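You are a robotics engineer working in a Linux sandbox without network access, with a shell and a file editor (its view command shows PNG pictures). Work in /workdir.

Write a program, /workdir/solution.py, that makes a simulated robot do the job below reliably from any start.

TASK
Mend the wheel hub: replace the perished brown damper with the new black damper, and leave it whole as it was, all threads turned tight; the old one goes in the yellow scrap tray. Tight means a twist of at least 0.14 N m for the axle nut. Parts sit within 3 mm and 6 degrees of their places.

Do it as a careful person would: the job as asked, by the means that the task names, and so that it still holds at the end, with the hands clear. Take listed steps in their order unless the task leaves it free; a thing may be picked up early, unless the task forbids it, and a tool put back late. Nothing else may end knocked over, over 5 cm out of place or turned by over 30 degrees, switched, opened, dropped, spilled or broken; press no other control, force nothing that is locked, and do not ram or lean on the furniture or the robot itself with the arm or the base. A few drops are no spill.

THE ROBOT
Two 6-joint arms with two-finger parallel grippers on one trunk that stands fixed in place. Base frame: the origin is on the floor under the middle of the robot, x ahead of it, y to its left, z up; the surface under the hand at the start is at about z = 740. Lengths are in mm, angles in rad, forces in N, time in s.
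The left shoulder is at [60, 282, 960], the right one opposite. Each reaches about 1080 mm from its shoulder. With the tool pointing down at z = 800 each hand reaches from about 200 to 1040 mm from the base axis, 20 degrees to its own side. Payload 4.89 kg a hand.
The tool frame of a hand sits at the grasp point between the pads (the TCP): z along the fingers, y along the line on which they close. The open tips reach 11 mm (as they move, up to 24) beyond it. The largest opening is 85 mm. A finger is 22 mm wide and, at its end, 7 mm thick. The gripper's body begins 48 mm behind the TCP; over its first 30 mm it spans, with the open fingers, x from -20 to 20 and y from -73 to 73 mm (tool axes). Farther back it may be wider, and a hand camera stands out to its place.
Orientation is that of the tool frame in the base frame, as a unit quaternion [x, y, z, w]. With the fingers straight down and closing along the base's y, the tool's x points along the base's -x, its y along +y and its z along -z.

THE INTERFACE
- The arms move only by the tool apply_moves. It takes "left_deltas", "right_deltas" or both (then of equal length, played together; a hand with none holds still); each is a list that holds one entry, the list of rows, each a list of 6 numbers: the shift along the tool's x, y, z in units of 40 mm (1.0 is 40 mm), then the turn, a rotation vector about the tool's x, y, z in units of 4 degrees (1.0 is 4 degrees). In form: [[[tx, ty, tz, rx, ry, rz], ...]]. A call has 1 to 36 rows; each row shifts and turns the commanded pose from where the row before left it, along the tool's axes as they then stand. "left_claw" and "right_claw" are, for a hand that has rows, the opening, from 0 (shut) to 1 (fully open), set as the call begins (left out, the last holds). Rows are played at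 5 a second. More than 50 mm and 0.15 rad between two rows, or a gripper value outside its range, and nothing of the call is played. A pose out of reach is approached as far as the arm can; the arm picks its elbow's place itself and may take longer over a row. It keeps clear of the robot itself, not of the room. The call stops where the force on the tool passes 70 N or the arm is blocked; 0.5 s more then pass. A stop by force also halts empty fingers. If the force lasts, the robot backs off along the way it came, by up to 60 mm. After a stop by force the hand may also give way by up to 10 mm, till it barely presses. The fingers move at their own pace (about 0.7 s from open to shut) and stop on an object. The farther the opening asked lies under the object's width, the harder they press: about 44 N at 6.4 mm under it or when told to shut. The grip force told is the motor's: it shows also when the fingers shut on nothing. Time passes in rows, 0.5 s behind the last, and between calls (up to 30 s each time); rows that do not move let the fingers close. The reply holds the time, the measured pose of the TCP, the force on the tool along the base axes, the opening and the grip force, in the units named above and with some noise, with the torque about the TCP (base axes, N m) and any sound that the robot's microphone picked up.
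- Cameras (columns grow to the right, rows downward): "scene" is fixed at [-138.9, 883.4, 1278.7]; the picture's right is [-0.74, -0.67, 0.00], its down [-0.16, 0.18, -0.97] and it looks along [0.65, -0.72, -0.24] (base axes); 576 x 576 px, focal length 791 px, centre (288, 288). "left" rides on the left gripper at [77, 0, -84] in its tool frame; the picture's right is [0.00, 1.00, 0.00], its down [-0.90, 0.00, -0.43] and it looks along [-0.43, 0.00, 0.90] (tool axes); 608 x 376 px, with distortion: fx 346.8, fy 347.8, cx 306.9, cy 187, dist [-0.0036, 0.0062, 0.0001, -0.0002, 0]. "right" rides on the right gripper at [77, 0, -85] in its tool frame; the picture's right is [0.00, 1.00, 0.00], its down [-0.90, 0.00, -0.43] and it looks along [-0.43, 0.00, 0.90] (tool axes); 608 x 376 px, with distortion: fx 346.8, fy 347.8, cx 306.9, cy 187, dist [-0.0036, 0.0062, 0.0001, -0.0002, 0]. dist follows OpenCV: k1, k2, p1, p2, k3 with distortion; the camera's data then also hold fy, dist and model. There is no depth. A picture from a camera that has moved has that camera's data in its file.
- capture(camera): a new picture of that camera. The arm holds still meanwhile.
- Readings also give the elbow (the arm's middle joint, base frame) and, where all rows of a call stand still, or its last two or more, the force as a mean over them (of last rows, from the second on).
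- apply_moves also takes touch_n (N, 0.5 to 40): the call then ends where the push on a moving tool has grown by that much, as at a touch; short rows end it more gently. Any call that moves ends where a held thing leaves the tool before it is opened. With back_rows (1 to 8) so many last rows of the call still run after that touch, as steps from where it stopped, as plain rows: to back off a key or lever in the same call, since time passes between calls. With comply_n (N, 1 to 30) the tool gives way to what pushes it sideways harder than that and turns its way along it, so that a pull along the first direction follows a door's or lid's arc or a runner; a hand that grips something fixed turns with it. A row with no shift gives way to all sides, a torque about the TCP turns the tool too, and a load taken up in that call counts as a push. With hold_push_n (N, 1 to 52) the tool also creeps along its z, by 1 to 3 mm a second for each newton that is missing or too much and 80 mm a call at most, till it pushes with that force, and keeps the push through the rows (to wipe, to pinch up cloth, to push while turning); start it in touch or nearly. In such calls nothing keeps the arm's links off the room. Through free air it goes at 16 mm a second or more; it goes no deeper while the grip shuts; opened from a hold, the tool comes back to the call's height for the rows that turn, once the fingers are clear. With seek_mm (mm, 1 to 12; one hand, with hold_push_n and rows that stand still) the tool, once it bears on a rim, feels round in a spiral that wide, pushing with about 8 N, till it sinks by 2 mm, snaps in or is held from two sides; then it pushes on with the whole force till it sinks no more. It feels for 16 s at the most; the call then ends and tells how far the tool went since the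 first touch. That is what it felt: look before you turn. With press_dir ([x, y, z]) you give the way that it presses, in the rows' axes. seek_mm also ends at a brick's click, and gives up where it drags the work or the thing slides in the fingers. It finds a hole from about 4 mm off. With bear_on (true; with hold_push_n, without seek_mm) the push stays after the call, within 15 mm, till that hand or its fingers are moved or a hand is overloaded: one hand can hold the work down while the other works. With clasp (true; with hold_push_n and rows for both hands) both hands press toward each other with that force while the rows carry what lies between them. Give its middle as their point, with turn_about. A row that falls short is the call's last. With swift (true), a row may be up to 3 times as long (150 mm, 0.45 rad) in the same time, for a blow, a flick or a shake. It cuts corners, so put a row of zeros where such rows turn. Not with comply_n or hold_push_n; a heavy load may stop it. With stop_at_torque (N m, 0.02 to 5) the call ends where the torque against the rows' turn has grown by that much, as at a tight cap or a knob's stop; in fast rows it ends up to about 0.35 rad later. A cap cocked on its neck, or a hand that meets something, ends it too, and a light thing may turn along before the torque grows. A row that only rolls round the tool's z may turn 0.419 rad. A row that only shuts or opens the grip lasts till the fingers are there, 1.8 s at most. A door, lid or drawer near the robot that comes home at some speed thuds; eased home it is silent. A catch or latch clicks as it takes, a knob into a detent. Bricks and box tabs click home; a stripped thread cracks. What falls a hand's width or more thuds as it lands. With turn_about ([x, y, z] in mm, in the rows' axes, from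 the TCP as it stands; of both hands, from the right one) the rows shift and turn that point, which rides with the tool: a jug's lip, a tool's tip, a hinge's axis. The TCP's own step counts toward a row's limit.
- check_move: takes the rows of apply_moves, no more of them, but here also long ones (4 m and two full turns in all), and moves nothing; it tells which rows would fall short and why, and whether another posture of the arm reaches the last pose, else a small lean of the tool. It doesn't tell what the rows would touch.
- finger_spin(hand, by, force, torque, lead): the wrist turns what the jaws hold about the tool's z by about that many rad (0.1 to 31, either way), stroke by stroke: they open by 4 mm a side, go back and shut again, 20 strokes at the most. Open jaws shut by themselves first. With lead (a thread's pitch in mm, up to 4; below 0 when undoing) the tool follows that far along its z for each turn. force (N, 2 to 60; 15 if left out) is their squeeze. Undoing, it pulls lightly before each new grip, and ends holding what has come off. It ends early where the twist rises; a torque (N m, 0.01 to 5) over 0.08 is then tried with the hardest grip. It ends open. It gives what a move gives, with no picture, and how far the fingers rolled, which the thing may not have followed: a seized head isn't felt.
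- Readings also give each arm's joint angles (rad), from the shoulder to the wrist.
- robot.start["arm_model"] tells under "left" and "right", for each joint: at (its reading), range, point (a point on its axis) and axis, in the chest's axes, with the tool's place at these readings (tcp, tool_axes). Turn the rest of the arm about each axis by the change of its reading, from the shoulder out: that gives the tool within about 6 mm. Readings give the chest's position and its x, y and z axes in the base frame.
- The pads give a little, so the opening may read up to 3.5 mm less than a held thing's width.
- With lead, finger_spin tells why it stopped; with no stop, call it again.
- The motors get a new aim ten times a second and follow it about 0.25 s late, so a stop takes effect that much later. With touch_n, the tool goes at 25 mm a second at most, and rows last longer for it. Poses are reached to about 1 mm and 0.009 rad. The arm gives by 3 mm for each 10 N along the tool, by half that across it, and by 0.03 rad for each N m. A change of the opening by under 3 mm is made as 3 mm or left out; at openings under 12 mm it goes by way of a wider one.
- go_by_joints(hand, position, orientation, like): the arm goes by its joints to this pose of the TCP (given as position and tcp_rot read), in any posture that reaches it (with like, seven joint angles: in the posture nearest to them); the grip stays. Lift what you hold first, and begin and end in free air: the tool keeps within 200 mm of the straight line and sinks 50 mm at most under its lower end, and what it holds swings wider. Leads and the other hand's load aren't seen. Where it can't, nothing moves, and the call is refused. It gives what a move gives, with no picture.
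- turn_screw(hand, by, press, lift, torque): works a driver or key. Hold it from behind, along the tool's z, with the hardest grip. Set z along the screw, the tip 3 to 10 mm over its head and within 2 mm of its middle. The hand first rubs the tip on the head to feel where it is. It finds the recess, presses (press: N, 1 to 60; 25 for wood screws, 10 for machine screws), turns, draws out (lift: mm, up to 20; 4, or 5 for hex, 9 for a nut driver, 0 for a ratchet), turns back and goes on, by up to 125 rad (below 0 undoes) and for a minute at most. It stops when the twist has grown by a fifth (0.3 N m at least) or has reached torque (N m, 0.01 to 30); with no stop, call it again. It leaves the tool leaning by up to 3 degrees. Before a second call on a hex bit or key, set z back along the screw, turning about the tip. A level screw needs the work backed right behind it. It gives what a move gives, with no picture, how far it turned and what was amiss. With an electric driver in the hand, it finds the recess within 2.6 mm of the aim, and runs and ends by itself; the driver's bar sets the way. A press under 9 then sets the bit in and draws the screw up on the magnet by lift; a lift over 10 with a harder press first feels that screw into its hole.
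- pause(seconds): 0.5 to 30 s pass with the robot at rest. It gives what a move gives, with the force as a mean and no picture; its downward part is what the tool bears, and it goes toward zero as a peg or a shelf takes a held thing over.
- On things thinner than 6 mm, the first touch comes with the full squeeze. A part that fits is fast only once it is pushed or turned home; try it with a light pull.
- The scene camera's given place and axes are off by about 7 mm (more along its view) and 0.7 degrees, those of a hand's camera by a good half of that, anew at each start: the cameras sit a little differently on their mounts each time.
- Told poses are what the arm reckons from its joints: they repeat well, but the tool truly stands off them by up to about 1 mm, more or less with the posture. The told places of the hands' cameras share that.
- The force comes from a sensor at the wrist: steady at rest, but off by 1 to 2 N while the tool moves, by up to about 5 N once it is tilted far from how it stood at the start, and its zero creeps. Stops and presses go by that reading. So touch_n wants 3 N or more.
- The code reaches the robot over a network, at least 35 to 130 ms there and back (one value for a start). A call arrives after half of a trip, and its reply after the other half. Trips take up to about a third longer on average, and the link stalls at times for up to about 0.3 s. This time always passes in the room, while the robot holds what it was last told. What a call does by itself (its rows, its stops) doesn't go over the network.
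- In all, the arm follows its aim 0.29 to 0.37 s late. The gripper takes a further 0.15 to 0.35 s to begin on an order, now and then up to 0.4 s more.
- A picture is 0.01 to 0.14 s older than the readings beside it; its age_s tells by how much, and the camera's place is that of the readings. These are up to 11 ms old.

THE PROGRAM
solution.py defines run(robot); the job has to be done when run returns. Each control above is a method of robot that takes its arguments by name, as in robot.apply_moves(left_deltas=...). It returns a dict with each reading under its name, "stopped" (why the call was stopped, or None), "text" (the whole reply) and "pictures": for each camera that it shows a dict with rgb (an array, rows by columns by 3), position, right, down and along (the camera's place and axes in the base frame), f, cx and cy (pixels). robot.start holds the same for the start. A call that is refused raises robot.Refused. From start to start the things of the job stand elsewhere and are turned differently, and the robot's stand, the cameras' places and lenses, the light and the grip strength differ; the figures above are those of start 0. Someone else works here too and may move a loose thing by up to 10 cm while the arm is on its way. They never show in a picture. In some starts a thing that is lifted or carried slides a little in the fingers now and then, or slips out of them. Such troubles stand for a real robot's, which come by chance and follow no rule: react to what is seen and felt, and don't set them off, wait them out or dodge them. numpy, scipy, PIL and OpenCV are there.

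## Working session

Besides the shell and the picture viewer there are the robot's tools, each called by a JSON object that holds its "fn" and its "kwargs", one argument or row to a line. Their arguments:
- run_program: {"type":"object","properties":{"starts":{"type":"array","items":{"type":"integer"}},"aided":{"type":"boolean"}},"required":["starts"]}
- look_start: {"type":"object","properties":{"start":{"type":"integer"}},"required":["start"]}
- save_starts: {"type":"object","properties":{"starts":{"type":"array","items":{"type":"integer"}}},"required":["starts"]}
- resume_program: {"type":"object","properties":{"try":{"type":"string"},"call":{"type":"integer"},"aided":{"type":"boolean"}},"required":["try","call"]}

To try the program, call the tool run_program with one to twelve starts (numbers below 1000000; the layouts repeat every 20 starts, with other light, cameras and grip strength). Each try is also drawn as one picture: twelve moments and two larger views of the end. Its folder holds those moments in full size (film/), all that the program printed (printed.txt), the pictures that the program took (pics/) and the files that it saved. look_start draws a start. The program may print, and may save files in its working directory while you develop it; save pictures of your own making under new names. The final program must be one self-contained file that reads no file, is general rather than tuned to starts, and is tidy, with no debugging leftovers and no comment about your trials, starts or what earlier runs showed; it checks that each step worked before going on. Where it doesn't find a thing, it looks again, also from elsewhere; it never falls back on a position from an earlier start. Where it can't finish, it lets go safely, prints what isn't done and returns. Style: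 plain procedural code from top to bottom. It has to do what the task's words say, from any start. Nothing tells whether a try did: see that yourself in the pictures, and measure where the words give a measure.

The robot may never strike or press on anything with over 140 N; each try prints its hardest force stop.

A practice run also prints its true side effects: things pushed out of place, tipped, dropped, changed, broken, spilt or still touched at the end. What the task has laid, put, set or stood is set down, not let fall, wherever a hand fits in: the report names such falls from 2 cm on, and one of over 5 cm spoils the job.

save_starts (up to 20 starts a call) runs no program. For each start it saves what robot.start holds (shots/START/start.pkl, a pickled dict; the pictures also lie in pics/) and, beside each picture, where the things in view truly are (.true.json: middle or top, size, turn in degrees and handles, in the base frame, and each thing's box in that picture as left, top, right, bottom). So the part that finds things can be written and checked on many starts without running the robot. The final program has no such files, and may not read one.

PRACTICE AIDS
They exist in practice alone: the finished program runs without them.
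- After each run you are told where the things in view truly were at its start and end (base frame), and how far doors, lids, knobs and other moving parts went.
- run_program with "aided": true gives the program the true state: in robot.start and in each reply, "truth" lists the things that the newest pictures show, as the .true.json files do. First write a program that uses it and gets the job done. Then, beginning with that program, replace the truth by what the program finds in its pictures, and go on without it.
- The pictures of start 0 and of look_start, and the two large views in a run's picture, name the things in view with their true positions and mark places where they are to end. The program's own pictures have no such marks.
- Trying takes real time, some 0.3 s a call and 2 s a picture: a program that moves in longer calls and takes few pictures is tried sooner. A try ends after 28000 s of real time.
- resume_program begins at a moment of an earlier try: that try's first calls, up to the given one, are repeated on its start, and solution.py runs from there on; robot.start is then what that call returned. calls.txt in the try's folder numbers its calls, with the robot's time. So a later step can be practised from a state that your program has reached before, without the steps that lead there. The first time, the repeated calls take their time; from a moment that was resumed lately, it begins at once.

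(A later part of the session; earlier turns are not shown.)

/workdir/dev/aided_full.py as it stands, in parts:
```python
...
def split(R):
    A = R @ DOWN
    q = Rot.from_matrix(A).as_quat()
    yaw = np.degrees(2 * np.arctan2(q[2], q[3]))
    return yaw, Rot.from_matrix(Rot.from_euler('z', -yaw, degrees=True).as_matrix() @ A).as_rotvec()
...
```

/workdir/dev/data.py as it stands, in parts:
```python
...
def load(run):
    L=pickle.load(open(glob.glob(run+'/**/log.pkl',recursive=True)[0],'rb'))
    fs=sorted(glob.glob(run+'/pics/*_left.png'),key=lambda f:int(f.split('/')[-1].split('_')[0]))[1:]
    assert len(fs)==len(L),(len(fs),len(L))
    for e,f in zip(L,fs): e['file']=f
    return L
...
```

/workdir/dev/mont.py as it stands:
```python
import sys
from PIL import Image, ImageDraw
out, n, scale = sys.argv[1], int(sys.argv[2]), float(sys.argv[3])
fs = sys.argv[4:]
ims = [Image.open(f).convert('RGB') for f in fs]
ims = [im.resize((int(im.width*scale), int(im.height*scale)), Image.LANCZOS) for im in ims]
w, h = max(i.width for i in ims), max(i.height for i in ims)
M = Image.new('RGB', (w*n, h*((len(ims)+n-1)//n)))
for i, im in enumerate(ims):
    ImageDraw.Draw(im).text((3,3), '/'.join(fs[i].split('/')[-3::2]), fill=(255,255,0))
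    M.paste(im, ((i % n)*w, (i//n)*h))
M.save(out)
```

View /tmp/m.png

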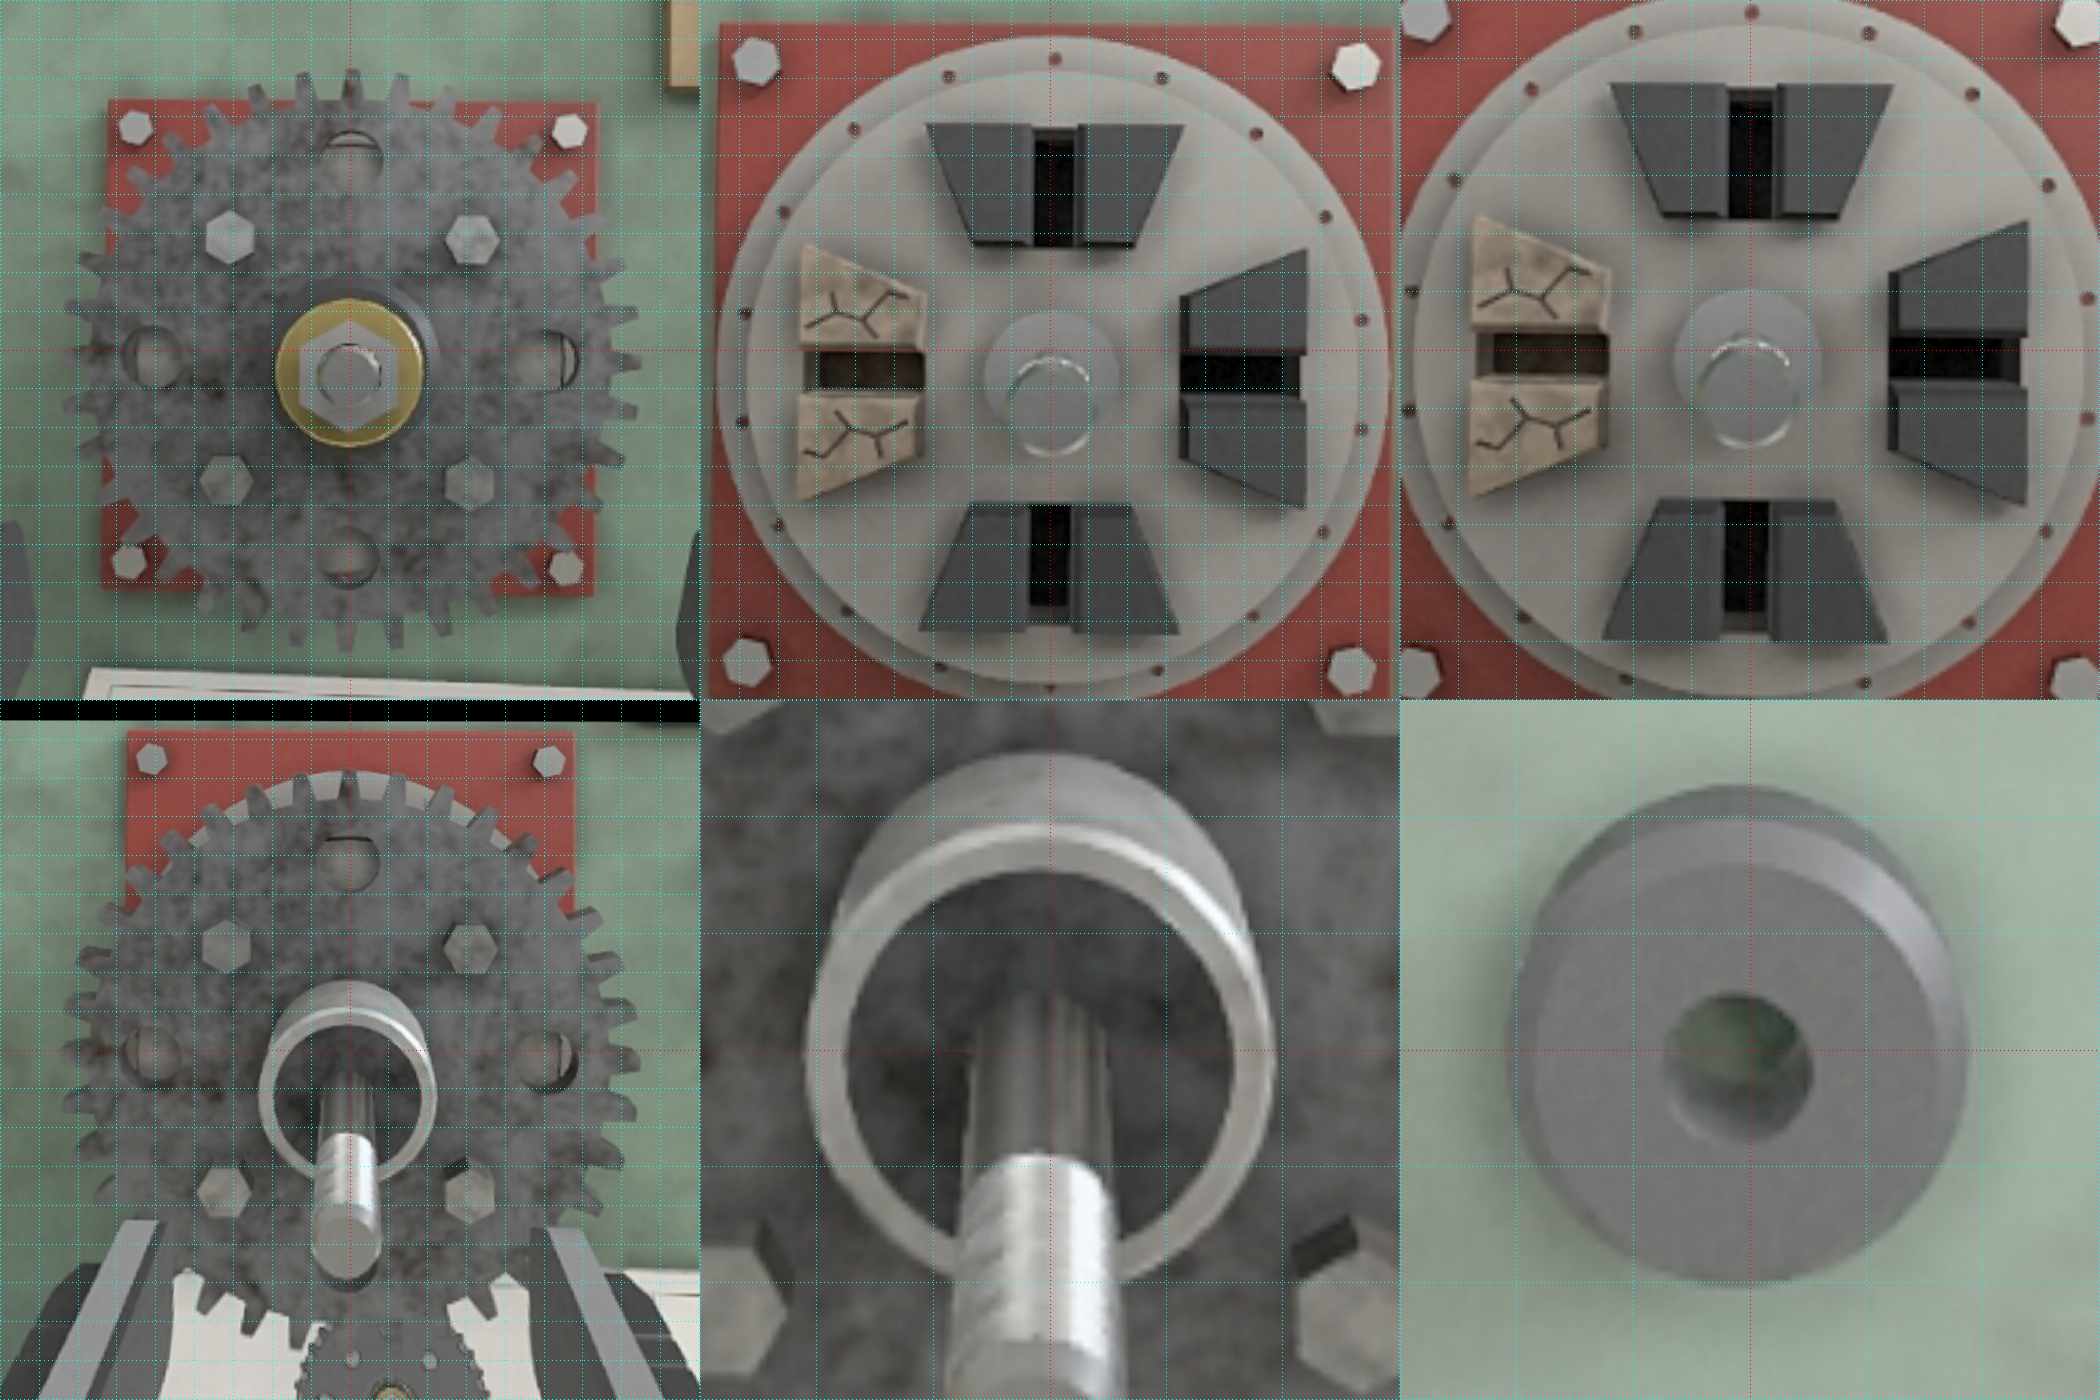

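```bash
cd /workdir && ls && ls dev dev/src runs && cat dev/base.py
```

```text
dev
pics
runs
shots
solution.py
start0
dev:
aided.py
aided_full.py
base.py
data.py
mont.py
src

dev/src:
20_camera.py

runs:
002_start0
003_start0
004_start0
005_start0
006_start0
007_start0
008_start0
009_start0
010_start1
010_start13
010_start14
010_start2
010_start3
010_start9
import numpy as np, cv2, pickle
from scipy.spatial.transform import Rotation as Rot
DOWN = np.diag([-1.0, 1.0, -1.0])
S = {}
def note(r):
    for k, v in r.items():
        if k not in ('pictures',): S[k] = v
    return r
def pose(h):
    return np.array(S[h + '_position'], float), Rot.from_quat(S[h + '_tcp_rot']).as_matrix()
def ori(yaw=0.0, pitch=0.0):
    return Rot.from_euler('z', yaw, degrees=True).as_matrix() @ Rot.from_euler('y', pitch, degrees=True).as_matrix() @ DOWN
def rows_to(p0, R0, p1, R1, step=45.0, turn=0.14):
    rv = Rot.from_matrix(R0.T @ R1).as_rotvec()
    n = int(max(1, np.ceil(np.linalg.norm(p1 - p0) / step), np.ceil(np.linalg.norm(rv) / turn)))
    rows = []; R = R0
    for i in range(n):
        rows.append([float(x) for x in np.r_[R.T @ (p1 - p0) / n / 40, np.degrees(rv / n) / 4]])
        R = R @ Rot.from_rotvec(rv / n).as_matrix()
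    return rows
def play(robot, h, rows, claw=None, **kw):
    if claw is not None: kw[h + '_claw'] = float(np.clip(claw / 85.0, 0, 1))
    for i in range(0, len(rows), 36):
        r = note(robot.apply_moves(**{h + '_deltas': [rows[i:i + 36]]}, **kw))
        if r['stopped']: break
    return r
def move(robot, h, p, R=None, claw=None, step=45.0, **kw):
    p0, R0 = pose(h)
    return play(robot, h, rows_to(p0, R0, np.array(p, float), R0 if R is None else R, step), claw, **kw)
def show(tag, h):
    p, R = pose(h)
    print(tag, 't', S['t'], 'p', p.round(1), 'rv', np.degrees(Rot.from_matrix(R @ DOWN).as_rotvec()).round(1), 'F', S[h + '_wrist_force'], 'M', S[h + '_moment'], 'w', S[h + '_gripper_width'], 'g', S[h + '_finger_force'], 'stop', (S['stopped'] or '')[:70])
def cam_pose(target, dist, yaw, elev):
    """TCP pose such that the hand camera looks at target from dist, elev deg above the horizon"""
    R = ori(yaw, elev - 64.4)
    along = R @ np.array([-0.432, 0, 0.902])
    c = np.array(target, float) - dist * along
    return c - R @ np.array([77, 0, -84.5]), R
def tip(w):
    return 11 + 57.15 * (np.sqrt(1 - (w / 114.3 - 0.103) ** 2) - 0.767)
def extra(r):
    print('   |', '; '.join(l for l in r['text'].split('\n') if not l.startswith(('left_', 'right_', 'chest', 't:', 'left joints', 'right joints'))))
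def truth(*names):
    for t in S['truth']:
        if any(n in t['name'] for n in names): print('   T', t['name'], t.get('centre'), t['yaw'], t.get('tilt'), t.get('foot_top_z'))
def fine(robot, h, p, R, tol=0.4, **kw):
    p = np.array(p, float)
    move(robot, h, p, R, **kw)
    for i in range(5):
        if np.linalg.norm((pose(h)[0] - p)[:2]) < tol: break
        move(robot, h, p, R)
def grip(robot, h, w):
    return play(robot, h, [[0] * 6], claw=w)
def dz(robot, h, d, step=45, **kw):
    n = int(np.ceil(abs(d) / step)); R = pose(h)[1]
    return play(robot, h, [[*(R.T @ [0, 0, d / n / 40]), 0, 0, 0]] * n, **kw)
PARTS = {'nut': (19, 894.7, (-50, 165)), 'washer': (30, 891, (0, 165)), 'spacer': (22, 873, (50, 165)), 'cover': (42, 861, (50, 235)), 'carrier': (42, 811, (-10, 310))}
LIFT = {'nut': 1.2, 'washer': 0.3, 'spacer': 3, 'cover': 2, 'carrier': 35}
def split(R):
    A = R @ DOWN
    q = Rot.from_matrix(A).as_quat()
    yaw = np.degrees(2 * np.arctan2(q[2], q[3]))
    return yaw, Rot.from_matrix(Rot.from_euler('z', -yaw, degrees=True).as_matrix() @ A).as_rotvec()
def j1(p):
    d = np.array([p[0] - 60, 420 - p[1]])
    return np.degrees(np.arctan2(d[1], d[0]) - np.arcsin(134 / np.linalg.norm(d)))
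def wrap(a): return (a + 180) % 360 - 180
def rows_to(p0, R0, p1, R1, step=45.0, turn=8.0):
    y0, t0 = split(R0); y1, t1 = split(R1)
    y0 = wrap(y0 + j1(p0)) - j1(p0); y1 = wrap(y1 + j1(p1)) - j1(p1)
    n = int(max(1, np.ceil(np.linalg.norm(p1 - p0) / step), np.ceil((abs(y1 - y0) + np.degrees(np.linalg.norm(t1 - t0))) / turn)))
    rows = []; R = R0
    for i in range(1, n + 1):
        Rn = Rot.from_euler('z', y0 + (y1 - y0) * i / n, degrees=True).as_matrix() @ Rot.from_rotvec(t0 + (t1 - t0) * i / n).as_matrix() @ DOWN
        rows.append([float(x) for x in np.r_[R.T @ (p1 - p0) / n / 40, np.degrees(Rot.from_matrix(R.T @ Rn).as_rotvec()) / 4]])
        R = Rn
    return rows
```

```bash
cd /workdir && cat dev/aided.py && cat dev/data.py && cat dev/src/20_camera.py && cat /tmp/pre.py /tmp/t.py
```

```text
LOG=[]
FULL={'nut':'axle nut','washer':'thick washer','spacer':'axle spacer','cover':'dust cover','carrier':'sprocket carrier','old':'perished brown damper','new':'black damper','tray':'yellow scrap tray'}
PARTS = {'nut': (19, 894.7, (-45, 165)), 'washer': (30, 891, (20, 165)), 'spacer': (22, 873, (-45, 225)), 'cover': (42, 861, (25, 228)), 'carrier': (42, 811, (-10, 320))}
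LIFT = {'nut': 1.2, 'washer': 0.3, 'spacer': 2, 'cover': 1.5, 'carrier': 34, 'old':17.5, 'new':17.5}
h='left'
def T(name):
    L=[t for t in S['truth'] if t['name']==FULL[name]]
    return L[0] if L else None
def cap(robot,tag):
    note(robot.capture(camera=h))
    LOG.append(dict(tag=tag,p=pose(h)[0],R=pose(h)[1],w=S['left_gripper_width'],truth=S['truth'],t=S['t']))
    pickle.dump(LOG,open('log.pkl','wb'))
def rep(tag,name):
    p,R=pose(h); t=T(name)
    s='%s %s t%.0f p%s F%s w%.1f g%.0f'%(name,tag,S['t'],p.round(1),S['left_wrist_force'],S['left_gripper_width'],S['left_finger_force'])
    if t: s+=' | T%s y%.0f tilt%.0f inhand%s dyaw%.0f'%(t['centre'],t['yaw'],t['tilt'],(R.T@(t['centre']-p)).round(0),wrap(t['yaw']-split(R)[0]))
    print(s,(S['stopped'] or '').split(':')[-1][:30])
def held(): return S['left_finger_force']>8 and S['left_gripper_width']>5
def up(robot,z=960):
    p,R=pose(h)
    if p[2]<z-3: move(robot,h,[p[0],p[1],z],R)
def lean(xy,yaw):
    d=np.array(xy)-[60,420]; r=np.linalg.norm(d)
    a=np.arcsin(np.clip((r-890)/242,0,0.6))
    return Rot.from_rotvec(a*np.array([d[1],-d[0],0])/r).as_matrix()@ori(yaw)
def roll(robot,deg,per=22,**kw):
    n=int(np.ceil(abs(deg)/per))
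    return play(robot,h,[[0,0,0,0,0,-deg/n/4]]*n,**kw)
def target(name):
    t=T(name)
    if t is None: return None
    xy=np.array(t['centre'][:2]); z=t['foot_top_z'][0]
    if t['tilt']>10 and t['tilt']<170: raise RuntimeError(name+' tipped')
    if name in('old','new'):
        a=np.radians(t['yaw']); xy=xy+8*np.array([np.cos(a),np.sin(a)]); yaw=t['yaw']-180; w=50
        if abs(wrap(yaw+j1(xy)))>160: yaw+=180
    else:
        w=PARTS[name][0]; yaw={'nut':(t['yaw']+90+30)%60-30,'carrier':(t['yaw']+45)%90-45}.get(name,0)
    return np.array([*xy,z+LIFT[name]+tip(w)+0.3]),yaw,w
def pick(robot,name):
    for i in range(6):
        g=target(name)
        if g is None:
            up(robot,1050); cap(robot,'search '+name); continue
        p,yaw,w=g
        if np.linalg.norm(pose(h)[0][:2]-p[:2])>20:
            up(robot); move(robot,h,[*p[:2],960],ori(yaw),claw=w+12); cap(robot,'high '+name); rep('high',name)
            if target(name) is None or np.linalg.norm(target(name)[0]-p)>3: continue
        if p[2]<880: move(robot,h,p+[0,0,70],ori(yaw),claw=w+12); cap(robot,'look '+name); rep('look',name)
        if target(name) is None or np.linalg.norm(target(name)[0]-p)>3: continue
        move(robot,h,p,ori(yaw),claw=w+12,step=20); cap(robot,'at '+name); rep('at',name)
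        if target(name) is None or np.linalg.norm(target(name)[0]-p)>3: continue
        grip(robot,h,0); rep('grip',name)
        if held(): return
        grip(robot,h,w+12)
    raise RuntimeError('no pick '+name)
def lost(robot,name,w):
    if held(): return False
    rep('LOST',name); cap(robot,'lost '+name); grip(robot,h,w+12); up(robot,1000); cap(robot,'lost '+name); rep('LOST',name)
    return True
def carry(robot,name,w,xy,z,R,hang):
    up(robot,922+hang); rep('lifted',name)
    if lost(robot,name,w): return False
    move(robot,h,[*xy,922+hang],R); rep('across',name)
    if lost(robot,name,w): return False
    move(robot,h,[*xy,z+hang],R); cap(robot,'held '+name); rep('over',name)
    return not lost(robot,name,w)
def run(robot):
    note(robot.start)
    hub=np.array(T('nut')['centre'][:2]); R=ori(0)
    p0,R0=pose('right'); n=int(np.ceil(np.linalg.norm(p0-[430,-520,1180])/45))
    play(robot,'right',[[*(R0.T@([430,-520,1180]-p0)/n/40),0,0,0]]*n)
    move(robot,h,[620,130,1230],ori(0,20)); cap(robot,'survey')
    for yaw,el,d,z in ((0,88,260,820),(85,64.4,250,820),(-85,64.4,250,820)):
        p,Rc=cam_pose([*hub,z],d,yaw,el); move(robot,h,p,Rc); cap(robot,'cal')
    move(robot,h,[*hub,950],R); cap(robot,'cal')
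    move(robot,h,[*hub,920.5],R,claw=30,step=10)
    grip(robot,h,0); rep('grip','nut')
    for i in range(3):
        roll(robot,3,1); print('undo',S['left_moment'])
    roll(robot,111); z=920.9
    for i in range(10):
        grip(robot,h,30)
        y0=60*np.ceil((-163-j1(hub))/60); span=300 if y0+300+j1(hub)<166 else 240
        roll(robot,y0-(wrap(split(pose(h)[1])[0]+j1(hub))-j1(hub)))
        move(robot,h,[*hub,z+0.5],ori(y0),claw=10); grip(robot,h,10)
        roll(robot,span); z+=1.25*span/360; rep('stroke','nut')
        if z>927:
            r=dz(robot,h,5,2.5,touch_n=6); rep('pull','nut')
            if not r['stopped'] and S['left_wrist_force'][2]>-3: break
    for name,(w,z,spot) in PARTS.items():
        for k in range(4):
            if not held(): pick(robot,name)
            hang=LIFT[name]+tip(w)+0.3
            if carry(robot,name,w,hub+spot,750,R,hang): break
        dz(robot,h,-16,2,touch_n=9 if name=='carrier' else 4); grip(robot,h,w+12); rep('parked',name)
        dz(robot,h,70); cap(robot,'parked '+name)
    up(robot); move(robot,h,*cam_pose([*hub,820],230,0,88),claw=85); cap(robot,'open')
    old=T('old'); print('OLD',old)
    for k in range(4):
        pick(robot,'old'); hang=LIFT['old']+tip(50)+0.3
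        if T('tray') is None: up(robot,1000); move(robot,h,[hub[0]-50,hub[1]-200,1000],R); cap(robot,'tray')
        t=T('tray'); yaw=(t['yaw']+90+90)%180-90
        if carry(robot,'old',50,t['centre'][:2],790,lean(t['centre'][:2],yaw),hang): break
    rep('over','tray'); t=T('tray'); yaw=(t['yaw']+90+90)%180-90
    move(robot,h,[*t['centre'][:2],790+hang],lean(t['centre'][:2],yaw))
    dz(robot,h,-55,4,touch_n=4); grip(robot,h,62); rep('binned','old'); dz(robot,h,100); cap(robot,'binned')
    for k in range(4):
        pick(robot,'new')
        a=np.radians(old['yaw']); yaw=split(pose(h)[1])[0]+old['yaw']-T('new')['yaw']
        if carry(robot,'new',50,hub+46*np.array([np.cos(a),np.sin(a)]),835,ori(yaw),hang): break
    t=T('new'); p=pose(h)[0]
    fine(robot,h,[*(p[:2]+old['centre'][:2]-t['centre'][:2]),p[2]-8],ori(yaw+wrap(old['yaw']-t['yaw']))); rep('aim','new')
    dz(robot,h,-30,2,touch_n=8); rep('touch','new'); cap(robot,'touch new')
    if T('new')['centre'][2]>818:
        r=play(robot,h,[[0]*6]*3,hold_push_n=12,seek_mm=4); rep('seek','new'); extra(r)
    grip(robot,h,62); rep('open','new'); up(robot); move(robot,h,*cam_pose([*hub,820],230,0,88),claw=85); cap(robot,'open')
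    for name in list(PARTS)[::-1]:
        w,z,spot=PARTS[name]; hang=LIFT[name]+tip(w)+0.3
        for k in range(4):
            pick(robot,name)
            if carry(robot,name,w,hub,918,R,hang): break
        t=T(name); p=pose(h)[0]; e=p[:2]-t['centre'][:2]
        fine(robot,h,[*(hub+e*(np.linalg.norm(e)>1.2)),p[2]-2],R,tol=0.6)
        dz(robot,h,z-916-5,4,touch_n=10); rep('touch',name); cap(robot,'touch '+name)
        if T(name)['foot_top_z'][0]>max(z+3,904*(name=='nut')):
            r=play(robot,h,[[0]*6]*3,hold_push_n=12,seek_mm=4); rep('seek',name); extra(r)
        if name!='nut':
            grip(robot,h,w+12); up(robot,950); cap(robot,'fitted '+name); rep('fitted',name)
    y0=60*np.floor((163-j1(hub))/60); span=300 if y0-300+j1(hub)>-166 else 240
    play(robot,h,[[0,0,0,0,0,-y0/15/4]]*15 if y0<=120 else [[0,0,0,0,0,-y0/24/4]]*24,hold_push_n=4)
    play(robot,h,[[0,0,0,0,0,2]]*30,hold_push_n=4); rep('started','nut'); done=240
    while done+span<5.4*360:
        grip(robot,h,30)
        roll(robot,y0-(wrap(split(pose(h)[1])[0]+j1(hub))-j1(hub)))
        move(robot,h,[*hub,928-1.25*done/360],ori(y0),claw=10); grip(robot,h,10)
        roll(robot,-span); done+=span; rep('stroke','nut'); print(S['left_moment'])
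    grip(robot,h,30); move(robot,h,[*hub,928.2-1.25*done/360],R)
    r=note(robot.finger_spin(hand=h,by=12,force=30,lead=1.25,torque=0.22)); rep('spin','nut'); extra(r)
    yaw=(T('nut')['yaw']+90+30)%60-30
    move(robot,h,[*hub,920.7],ori(yaw)); grip(robot,h,0); print(S['left_moment'])
    for i in range(8):
        roll(robot,-1); rep('twist','nut'); print(S['left_moment'])
        if abs(S['left_moment'][2])>0.25: break
    grip(robot,h,32); up(robot,950); cap(robot,'fitted nut'); up(robot,1050)
import glob, json, pickle, numpy as np
from PIL import Image
FULL={'nut':'axle nut','washer':'thick washer','spacer':'axle spacer','cover':'dust cover','carrier':'sprocket carrier','old':'perished brown damper','new':'black damper','tray':'yellow scrap tray'}
def loadpic(f):
    d=json.load(open(f[:-4]+'.json')); d={k:(np.array(v) if isinstance(v,list) else v) for k,v in d.items()}
    d['rgb']=np.array(Image.open(f).convert('RGB')); return d
def load(run):
    L=pickle.load(open(glob.glob(run+'/**/log.pkl',recursive=True)[0],'rb'))
    fs=sorted(glob.glob(run+'/pics/*_left.png'),key=lambda f:int(f.split('/')[-1].split('_')[0]))[1:]
    assert len(fs)==len(L),(len(fs),len(L))
    for e,f in zip(L,fs): e['file']=f
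    return L
def T(e,name):
    L=[t for t in e['truth'] if t['name']==FULL[name]]
    return L[0] if L else None
# ---------------------------------------------------------------- cameras and edge fitting

def camera(pic, offset=None):
    """Place and axes of a picture's camera, corrected for how the left camera sits on its mount."""
    axes = np.array([pic['right'], pic['down'], pic['along']], float).T
    if offset is None:
        offset = mount if pic['name'] == 'left' else np.zeros(6)
    return np.array(pic['position']) + axes @ offset[:3], axes @ turn_by(offset[3:])


def project(pic, points, offset=None):
    place, axes = camera(pic, offset)
    q = (points - place) @ axes
    depth = np.maximum(q[..., 2], 1.0)
    x, y = np.clip(q[..., 0] / depth, -2, 2), np.clip(q[..., 1] / depth, -2, 2)
    k1, k2, p1, p2, k3 = pic.get('dist', np.zeros(5))
    r2 = x * x + y * y
    gain = 1 + r2 * (k1 + r2 * (k2 + r2 * k3))
    u = x * gain + 2 * p1 * x * y + p2 * (r2 + 2 * x * x)
    v = y * gain + 2 * p2 * x * y + p1 * (r2 + 2 * y * y)
    return np.stack([pic['f'] * u + pic['cx'], pic.get('fy', pic['f']) * v + pic['cy']], -1)


def sample(image, uv):
    """The image's values at any array of pixel places; zero outside the image."""
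    flat = uv.reshape(-1, 2).astype(np.float32)
    block = np.resize(flat, (len(flat) // 512 + 1, 512, 2))
    values = cv2.remap(image, block, None, cv2.INTER_LINEAR)
    return values.reshape((-1,) + image.shape[2:])[:len(flat)].reshape(uv.shape[:-1] + image.shape[2:])


def prepare(pic, name):
    """Adds to a picture the mask of what the fingers leave free, and masks of the colours."""
    pic = dict(pic, name=name)
    image = cv2.GaussianBlur(np.asarray(pic['rgb'], np.float32), (0, 0), 0.7)
    seen = np.zeros(image.shape[:2], np.float32)
    seen[3:-3, 3:-3] = 1
    if name != 'scene':
        tcp, axes = pose(name)
        half, end = now[name + '_gripper_width'] / 2, tip(now[name + '_gripper_width'])
        m = 0.7 if name == 'left' and mount.any() else 6.0
        for side in (-1, 1):
            for x, y0, y1, z0, z1 in ((11, half, half + 8, end - 38, end), (11, half, half + 14, end - 42, end - 7),
                                      (20, half - 2, 72, -60, end - 38)):
                box = np.array([[a, side * b, c] for a in (-x - m, x + m) for b in (y0 - m, y1 + m)
                                for c in (z0, z1 + m)])
                hull = cv2.convexHull(project(pic, tcp + box @ axes.T).round().astype(np.int32))
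                cv2.fillConvexPoly(seen, hull, 0)
    r, g, b = np.moveaxis(np.log(cv2.GaussianBlur(image, (0, 0), 0.8) + 6), -1, 0)
    bench = (g - r > 0.05) & (g - b > 0.05) & (seen > 0)
    if bench.sum() < 500:
        bench = seen > 0
    tint, light = max(np.median((g - r)[bench]), 0.1), np.median(g[bench])
    colours = {
        'green': (g - r > max(0.35 * tint, tint - 0.17)) & (g - b > 0),
        'red': (r - g > 0.5) & (g - b < 0.35),
        'yellow': (g - b > 0.4) & (r - g > -0.05) & (r - g < 0.6 * (g - b)),
    }
    colours['grey'] = ~colours['green'] & (r - g < 0.3) & (np.abs(g - b) < 0.3)
    colours['black'] = colours['grey'] & (g < light - 0.35)
    pic.update({key: mask * seen for key, mask in colours.items()}, image=image, seen=seen)
    return pic


def hidden(points, eye, solids):
    """Which points lie behind one of the convex upright solids, seen from the eye."""
    out = np.zeros(len(points), bool)
    for outline, z0, z1 in solids:
        side = np.roll(outline, -1, 0) - outline
        normals = np.c_[side[:, 1], -side[:, 0], np.zeros(len(side))] / np.linalg.norm(side, axis=1)[:, None]
        bounds = np.r_[(normals[:, :2] * outline).sum(1), z1, -z0] - 0.15
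        normals = np.r_[normals, [[0, 0, 1], [0, 0, -1]]]
        rate = (eye - points) @ normals.T + 1e-9
        t = (bounds - points @ normals.T) / rate
        out |= np.where(rate < 0, t, 0).max(1) < np.where(rate > 0, t, 1).min(1)
    return out


def visible_edges(pic, model, place, axes, offset=None):
    """The model's edge points that the picture can show, their pixels and their normals there."""
    points, tangents = model['edges'][:, :3], model['edges'][:, 3:]
    uv = project(pic, place + points @ axes.T, offset)
    along = project(pic, place + (points + 0.2 * tangents) @ axes.T, offset) - uv
    normal = along[:, ::-1] * [1, -1] / (np.linalg.norm(along, axis=1)[:, None] + 1e-9)
    eye = (camera(pic, offset)[0] - place) @ axes
    keep = (sample(pic['seen'], uv) > 0.99) & ~hidden(points, eye, model['solids'])
    return points[keep], uv[keep], normal[keep]


def match_edges(pic, uv, normal, reach):
    """For each point, how far along its normal the best edge of the picture lies, and how clear it is."""
    steps = np.arange(-reach - 1.5, reach + 1.6, 0.5)
    line = uv[:, None] + steps[:, None] * normal[:, None]
    profile = sample(pic['image'], line)
    profile = profile / (profile.mean((1, 2), keepdims=True) + 15)
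    change = np.linalg.norm((profile[:, 4:] - profile[:, :-4]) @ OPPONENT, axis=2)
    free = sample(pic['seen'], line) > 0.99
    change *= free[:, 4:] & free[:, :-4]
    a, b, c = change[:, :-2], change[:, 1:-1], change[:, 2:]
    steps = steps[3:-3]
    merit = np.sqrt(b) * ((b >= a) & (b >= c) & (a > 0) & (c > 0)) * np.exp(-0.5 * (steps / reach) ** 2)
    best = np.arange(len(uv)), merit.argmax(1)
    a, b, c = a[best], b[best], c[best]
    shift = steps[best[1]] + 0.25 * np.clip((c - a) / (2 * b - a - c + 1e-6), -1, 1)
    return shift, np.clip((b - 0.03) / 0.1, 0, 1) * (merit[best] > 0)


def fit(pics, model, posed, guess, spread, reaches):
    """Moves the values until the model's edges lie on those of the pictures.

    posed(values) gives the model's place, its axes and the camera's offset; spread tells how far each
    value may lie from its guess. Returns the values and the share of the edges that were met."""
    guess, spread = np.array(guess, float), np.array(spread, float)
    values, share = guess.copy(), 0.0
    for reach in reaches:
        slopes, gaps, met = [np.diag(1 / spread)], [(guess - values) / spread], []
        place, axes, offset = posed(values)
        nudged = [posed(values + 0.01 * unit) for unit in np.eye(len(values))]
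        for pic in pics:
            points, uv, normal = visible_edges(pic, model, place, axes, offset)
            if len(points) < 12:
                continue
            shift, clear = match_edges(pic, uv, normal, reach)
            weight = np.sqrt(clear / (1 + (3 * shift / reach) ** 2) ** 2)
            slope = np.array([((project(pic, p + points @ a.T, o) - uv) * normal).sum(1) for p, a, o in nudged])
            slopes.append(100 * slope.T * weight[:, None])
            gaps.append(shift * weight)
            met.extend(clear * (np.abs(shift) < 1.2))
        if not met:
            return values, 0.0
        values += np.linalg.lstsq(np.vstack(slopes), np.concatenate(gaps), rcond=None)[0]
        share = float(np.mean(met))
    return values, share


import sys; sys.path.insert(0,'/workdir/dev')
from data import *
import cv2
from scipy.spatial.transform import Rotation
now={}; mount=np.zeros(6)
OPPONENT=np.array([[0.33,0.33,0.33],[1.2,-1.2,0],[0.4,0.4,-0.8]],np.float32).T
def turn_by(v): return Rotation.from_rotvec(np.radians(v)).as_matrix()
def tip(w): return 11 + 57.15 * (np.sqrt(1 - (w / 114.3 - 0.103) ** 2) - 0.767)
def pose(h='left'): return np.array(now[h+'_position'],float), Rotation.from_quat(now[h+'_tcp_rot']).as_matrix()
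def ring(r,n=32,centre=(0,0),phase=0):
    a=np.radians(phase+np.arange(n)*360/n); return np.array(centre)+r*np.c_[np.cos(a),np.sin(a)]
def rim(outline,z,step=1.5):
    out=[]
    for a,b in zip(outline,np.roll(outline,-1,0)):
        l=np.linalg.norm(b-a); n=max(1,round(l/step))
        out+=[[*(a+(b-a)*(i+.5)/n),z,*((b-a)/l),0] for i in range(n)]
    return np.array(out)
exec(open('/workdir/dev/src/20_camera.py').read())
def getpic(e):
    now.update(left_position=e['p'],left_tcp_rot=Rotation.from_matrix(e['R']).as_quat(),left_gripper_width=e['w'])
    return prepare(loadpic(e['file']),'left')
exec(open('/tmp/pre.py').read())
def hubm(hs=85,zt=748,rw=15):
    sq=ring(hs*2**.5,4,phase=45)
    return dict(edges=np.vstack([rim(sq,zt,3),rim(ring(rw,64),895)]),solids=[(ring(78),760,842),(ring(11),895,905),(ring(6),895,910)])
for run in sorted(glob.glob('/workdir/runs/010_*')):
    L=load(run); mount[:]=0
    pics=[getpic(e) for e in L[1:5]]; hub=np.array(T(L[1],'nut')['centre'][:2])
    posed=lambda v:(np.array([v[0],v[1],0]),turn_by([0,0,v[2]]),v[3:])
    v,s=fit(pics,hubm(),posed,[*(hub+[3,-3]),2,0,0,0,0,0,0],[10,10,5,3,3,3,.4,.4,.4],[16,16,12,12,8,8,5,5,3,3,2,2,2])
    print(run[-8:],(v-np.r_[hub,np.zeros(7)]).round(2),round(s,2))
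    if run.endswith('t3'):
        mount[:]=v[3:]
        def ortho(i,c,z,r,k=700,g=0.7):
            a=np.linspace(-r,r,k); X,Y=np.meshgrid(a,a,indexing='ij')
            im=sample(getpic(L[i])['rgb'],project(getpic(L[i]),np.stack([X+c[0],Y+c[1],X*0+z],-1)))
            im=(255*(im/255.)**g).astype(np.uint8)
            for t in np.arange(-100,101,10):
                j=int(round((t+r)/2/r*(k-1)))
                if 0<=j<k: im[j,::4]=(0,255,255) if t else (255,0,0); im[::4,j]=(0,255,255) if t else (255,0,0)
            return im
        ims=[ortho(1,hub,839,90),ortho(24,hub,748,90),ortho(24,hub,828,60),ortho(20,hub,839,90),ortho(20,hub,861,30),ortho(18,T(L[18],'cover')['centre'],752,30,g=.45)]
        Image.fromarray(np.vstack([np.hstack(ims[:3]),np.hstack(ims[3:])])).save('/tmp/m.png')
```

```bash
cd /workdir && cp /tmp/pre.py dev/pre.py && cat > /tmp/a.py <<'E'
import sys; sys.path.insert(0,'/workdir/dev')
from data import *
L=load('/workdir/runs/010_start3')
for i,e in enumerate(L): print(i,e['tag'],e['p'].round(),e['w'],e['file'].split('/')[-1])
import os
os.system('python3 dev/mont.py /tmp/m.png 3 1 '+' '.join(e['file'] for e in L[:12]))
E
python3 /tmp/a.py; cat start0/pics/000_left.json
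```

```text
0 survey [ 620.  130. 1230.] 85.0 004_left.png
1 cal [564. 256. 972.] 85.0 006_left.png
2 cal [534. 224. 961.] 85.0 009_left.png
3 cal [534. 286. 961.] 85.0 012_left.png
4 cal [538. 255. 950.] 85.0 014_left.png
5 held nut [492. 420. 776.] 18.7 089_left.png
6 parked nut [492. 420. 836.] 31.6 093_left.png
7 high washer [537. 254. 960.] 42.5 097_left.png
8 at washer [537. 256. 915.] 42.5 099_left.png
9 held washer [557. 420. 775.] 30.0 105_left.png
10 parked washer [558. 420. 834.] 42.1 109_left.png
11 high spacer [537. 255. 960.] 33.9 112_left.png
12 at spacer [537. 254. 899.] 33.9 115_left.png
13 held spacer [493. 481. 777.] 21.8 120_left.png
14 parked spacer [493. 482. 836.] 33.9 125_left.png
15 high cover [537. 255. 960.] 53.8 128_left.png
16 at cover [538. 255. 885.] 53.8 130_left.png
17 held cover [562. 482. 774.] 42.1 136_left.png
18 parked cover [561. 483. 834.] 53.8 141_left.png
19 high carrier [538. 254. 960.] 53.8 144_left.png
20 look carrier [537. 255. 938.] 53.8 146_left.png
21 at carrier [537. 254. 867.] 53.8 148_left.png
22 held carrier [527. 574. 807.] 42.1 154_left.png
23 parked carrier [527. 574. 866.] 53.4 158_left.png
24 open [566. 255. 942.] 85.0 162_left.png
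25 high old [538. 210. 960.] 62.4 165_left.png
26 look old [536. 209. 911.] 62.4 167_left.png
27 at old [537. 209. 840.] 62.4 169_left.png
28 held old [577.   5. 829.] 49.5 175_left.png
29 binned [578.   5. 883.] 62.4 181_left.png
30 high new [381. 119. 961.] 62.4 184_left.png
31 look new [379. 119. 849.] 62.4 186_left.png
32 at new [380. 118. 779.] 62.4 188_left.png
33 held new [537. 209. 874.] 49.5 194_left.png
34 touch new [538. 208. 842.] 49.5 198_left.png
35 open [566. 255. 941.] 85.0 202_left.png
36 high carrier [527. 575. 961.] 54.2 205_left.png
37 look carrier [528. 576. 867.] 54.2 207_left.png
38 at carrier [527. 575. 796.] 54.2 210_left.png
39 held carrier [538. 256. 975.] 42.1 215_left.png
40 touch carrier [537. 254. 867.] 42.1 220_left.png
41 fitted carrier [537. 254. 949.] 53.4 223_left.png
42 high cover [561. 483. 960.] 53.4 226_left.png
43 look cover [560. 483. 835.] 53.4 228_left.png
44 at cover [561. 483. 764.] 53.4 230_left.png
45 held cover [537. 256. 942.] 42.1 236_left.png
46 touch cover [537. 255. 885.] 42.1 239_left.png
47 fitted cover [537. 255. 950.] 53.8 242_left.png
48 high spacer [493. 482. 959.] 33.9 245_left.png
49 look spacer [494. 482. 837.] 33.9 247_left.png
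50 at spacer [492. 481. 766.] 33.9 249_left.png
51 held spacer [537. 256. 945.] 21.8 255_left.png
52 touch spacer [537. 255. 899.] 21.8 259_left.png
53 fitted spacer [536. 256. 950.] 33.9 262_left.png
54 high washer [557. 420. 960.] 42.1 265_left.png
55 look washer [556. 420. 834.] 42.1 267_left.png
56 at washer [558. 420. 764.] 42.1 269_left.png
57 held washer [537. 256. 942.] 30.0 275_left.png
58 touch washer [537. 255. 915.] 30.0 278_left.png
59 fitted washer [537. 255. 950.] 42.1 281_left.png
60 high nut [491. 420. 960.] 30.8 284_left.png
61 look nut [491. 420. 836.] 30.8 286_left.png
62 at nut [492. 421. 766.] 30.8 288_left.png
63 held nut [538. 255. 943.] 18.7 294_left.png
64 touch nut [537. 254. 928.] 18.7 297_left.png
65 fitted nut [537. 255. 950.] 32.4 351_left.png
{"position": [551.1, 285.8, 1200.0], "right": [-0.0013, 1.0, 0.0024], "down": [0.9018, 0.0002, 0.4321], "along": [0.4321, 0.0027, -0.9018], "f": 346.8, "cx": 306.9, "cy": 187.0, "fy": 347.8, "dist": [-0.0036, 0.0062, 0.0001, -0.0002, 0], "model": "radial", "age_s": 0.112}
```

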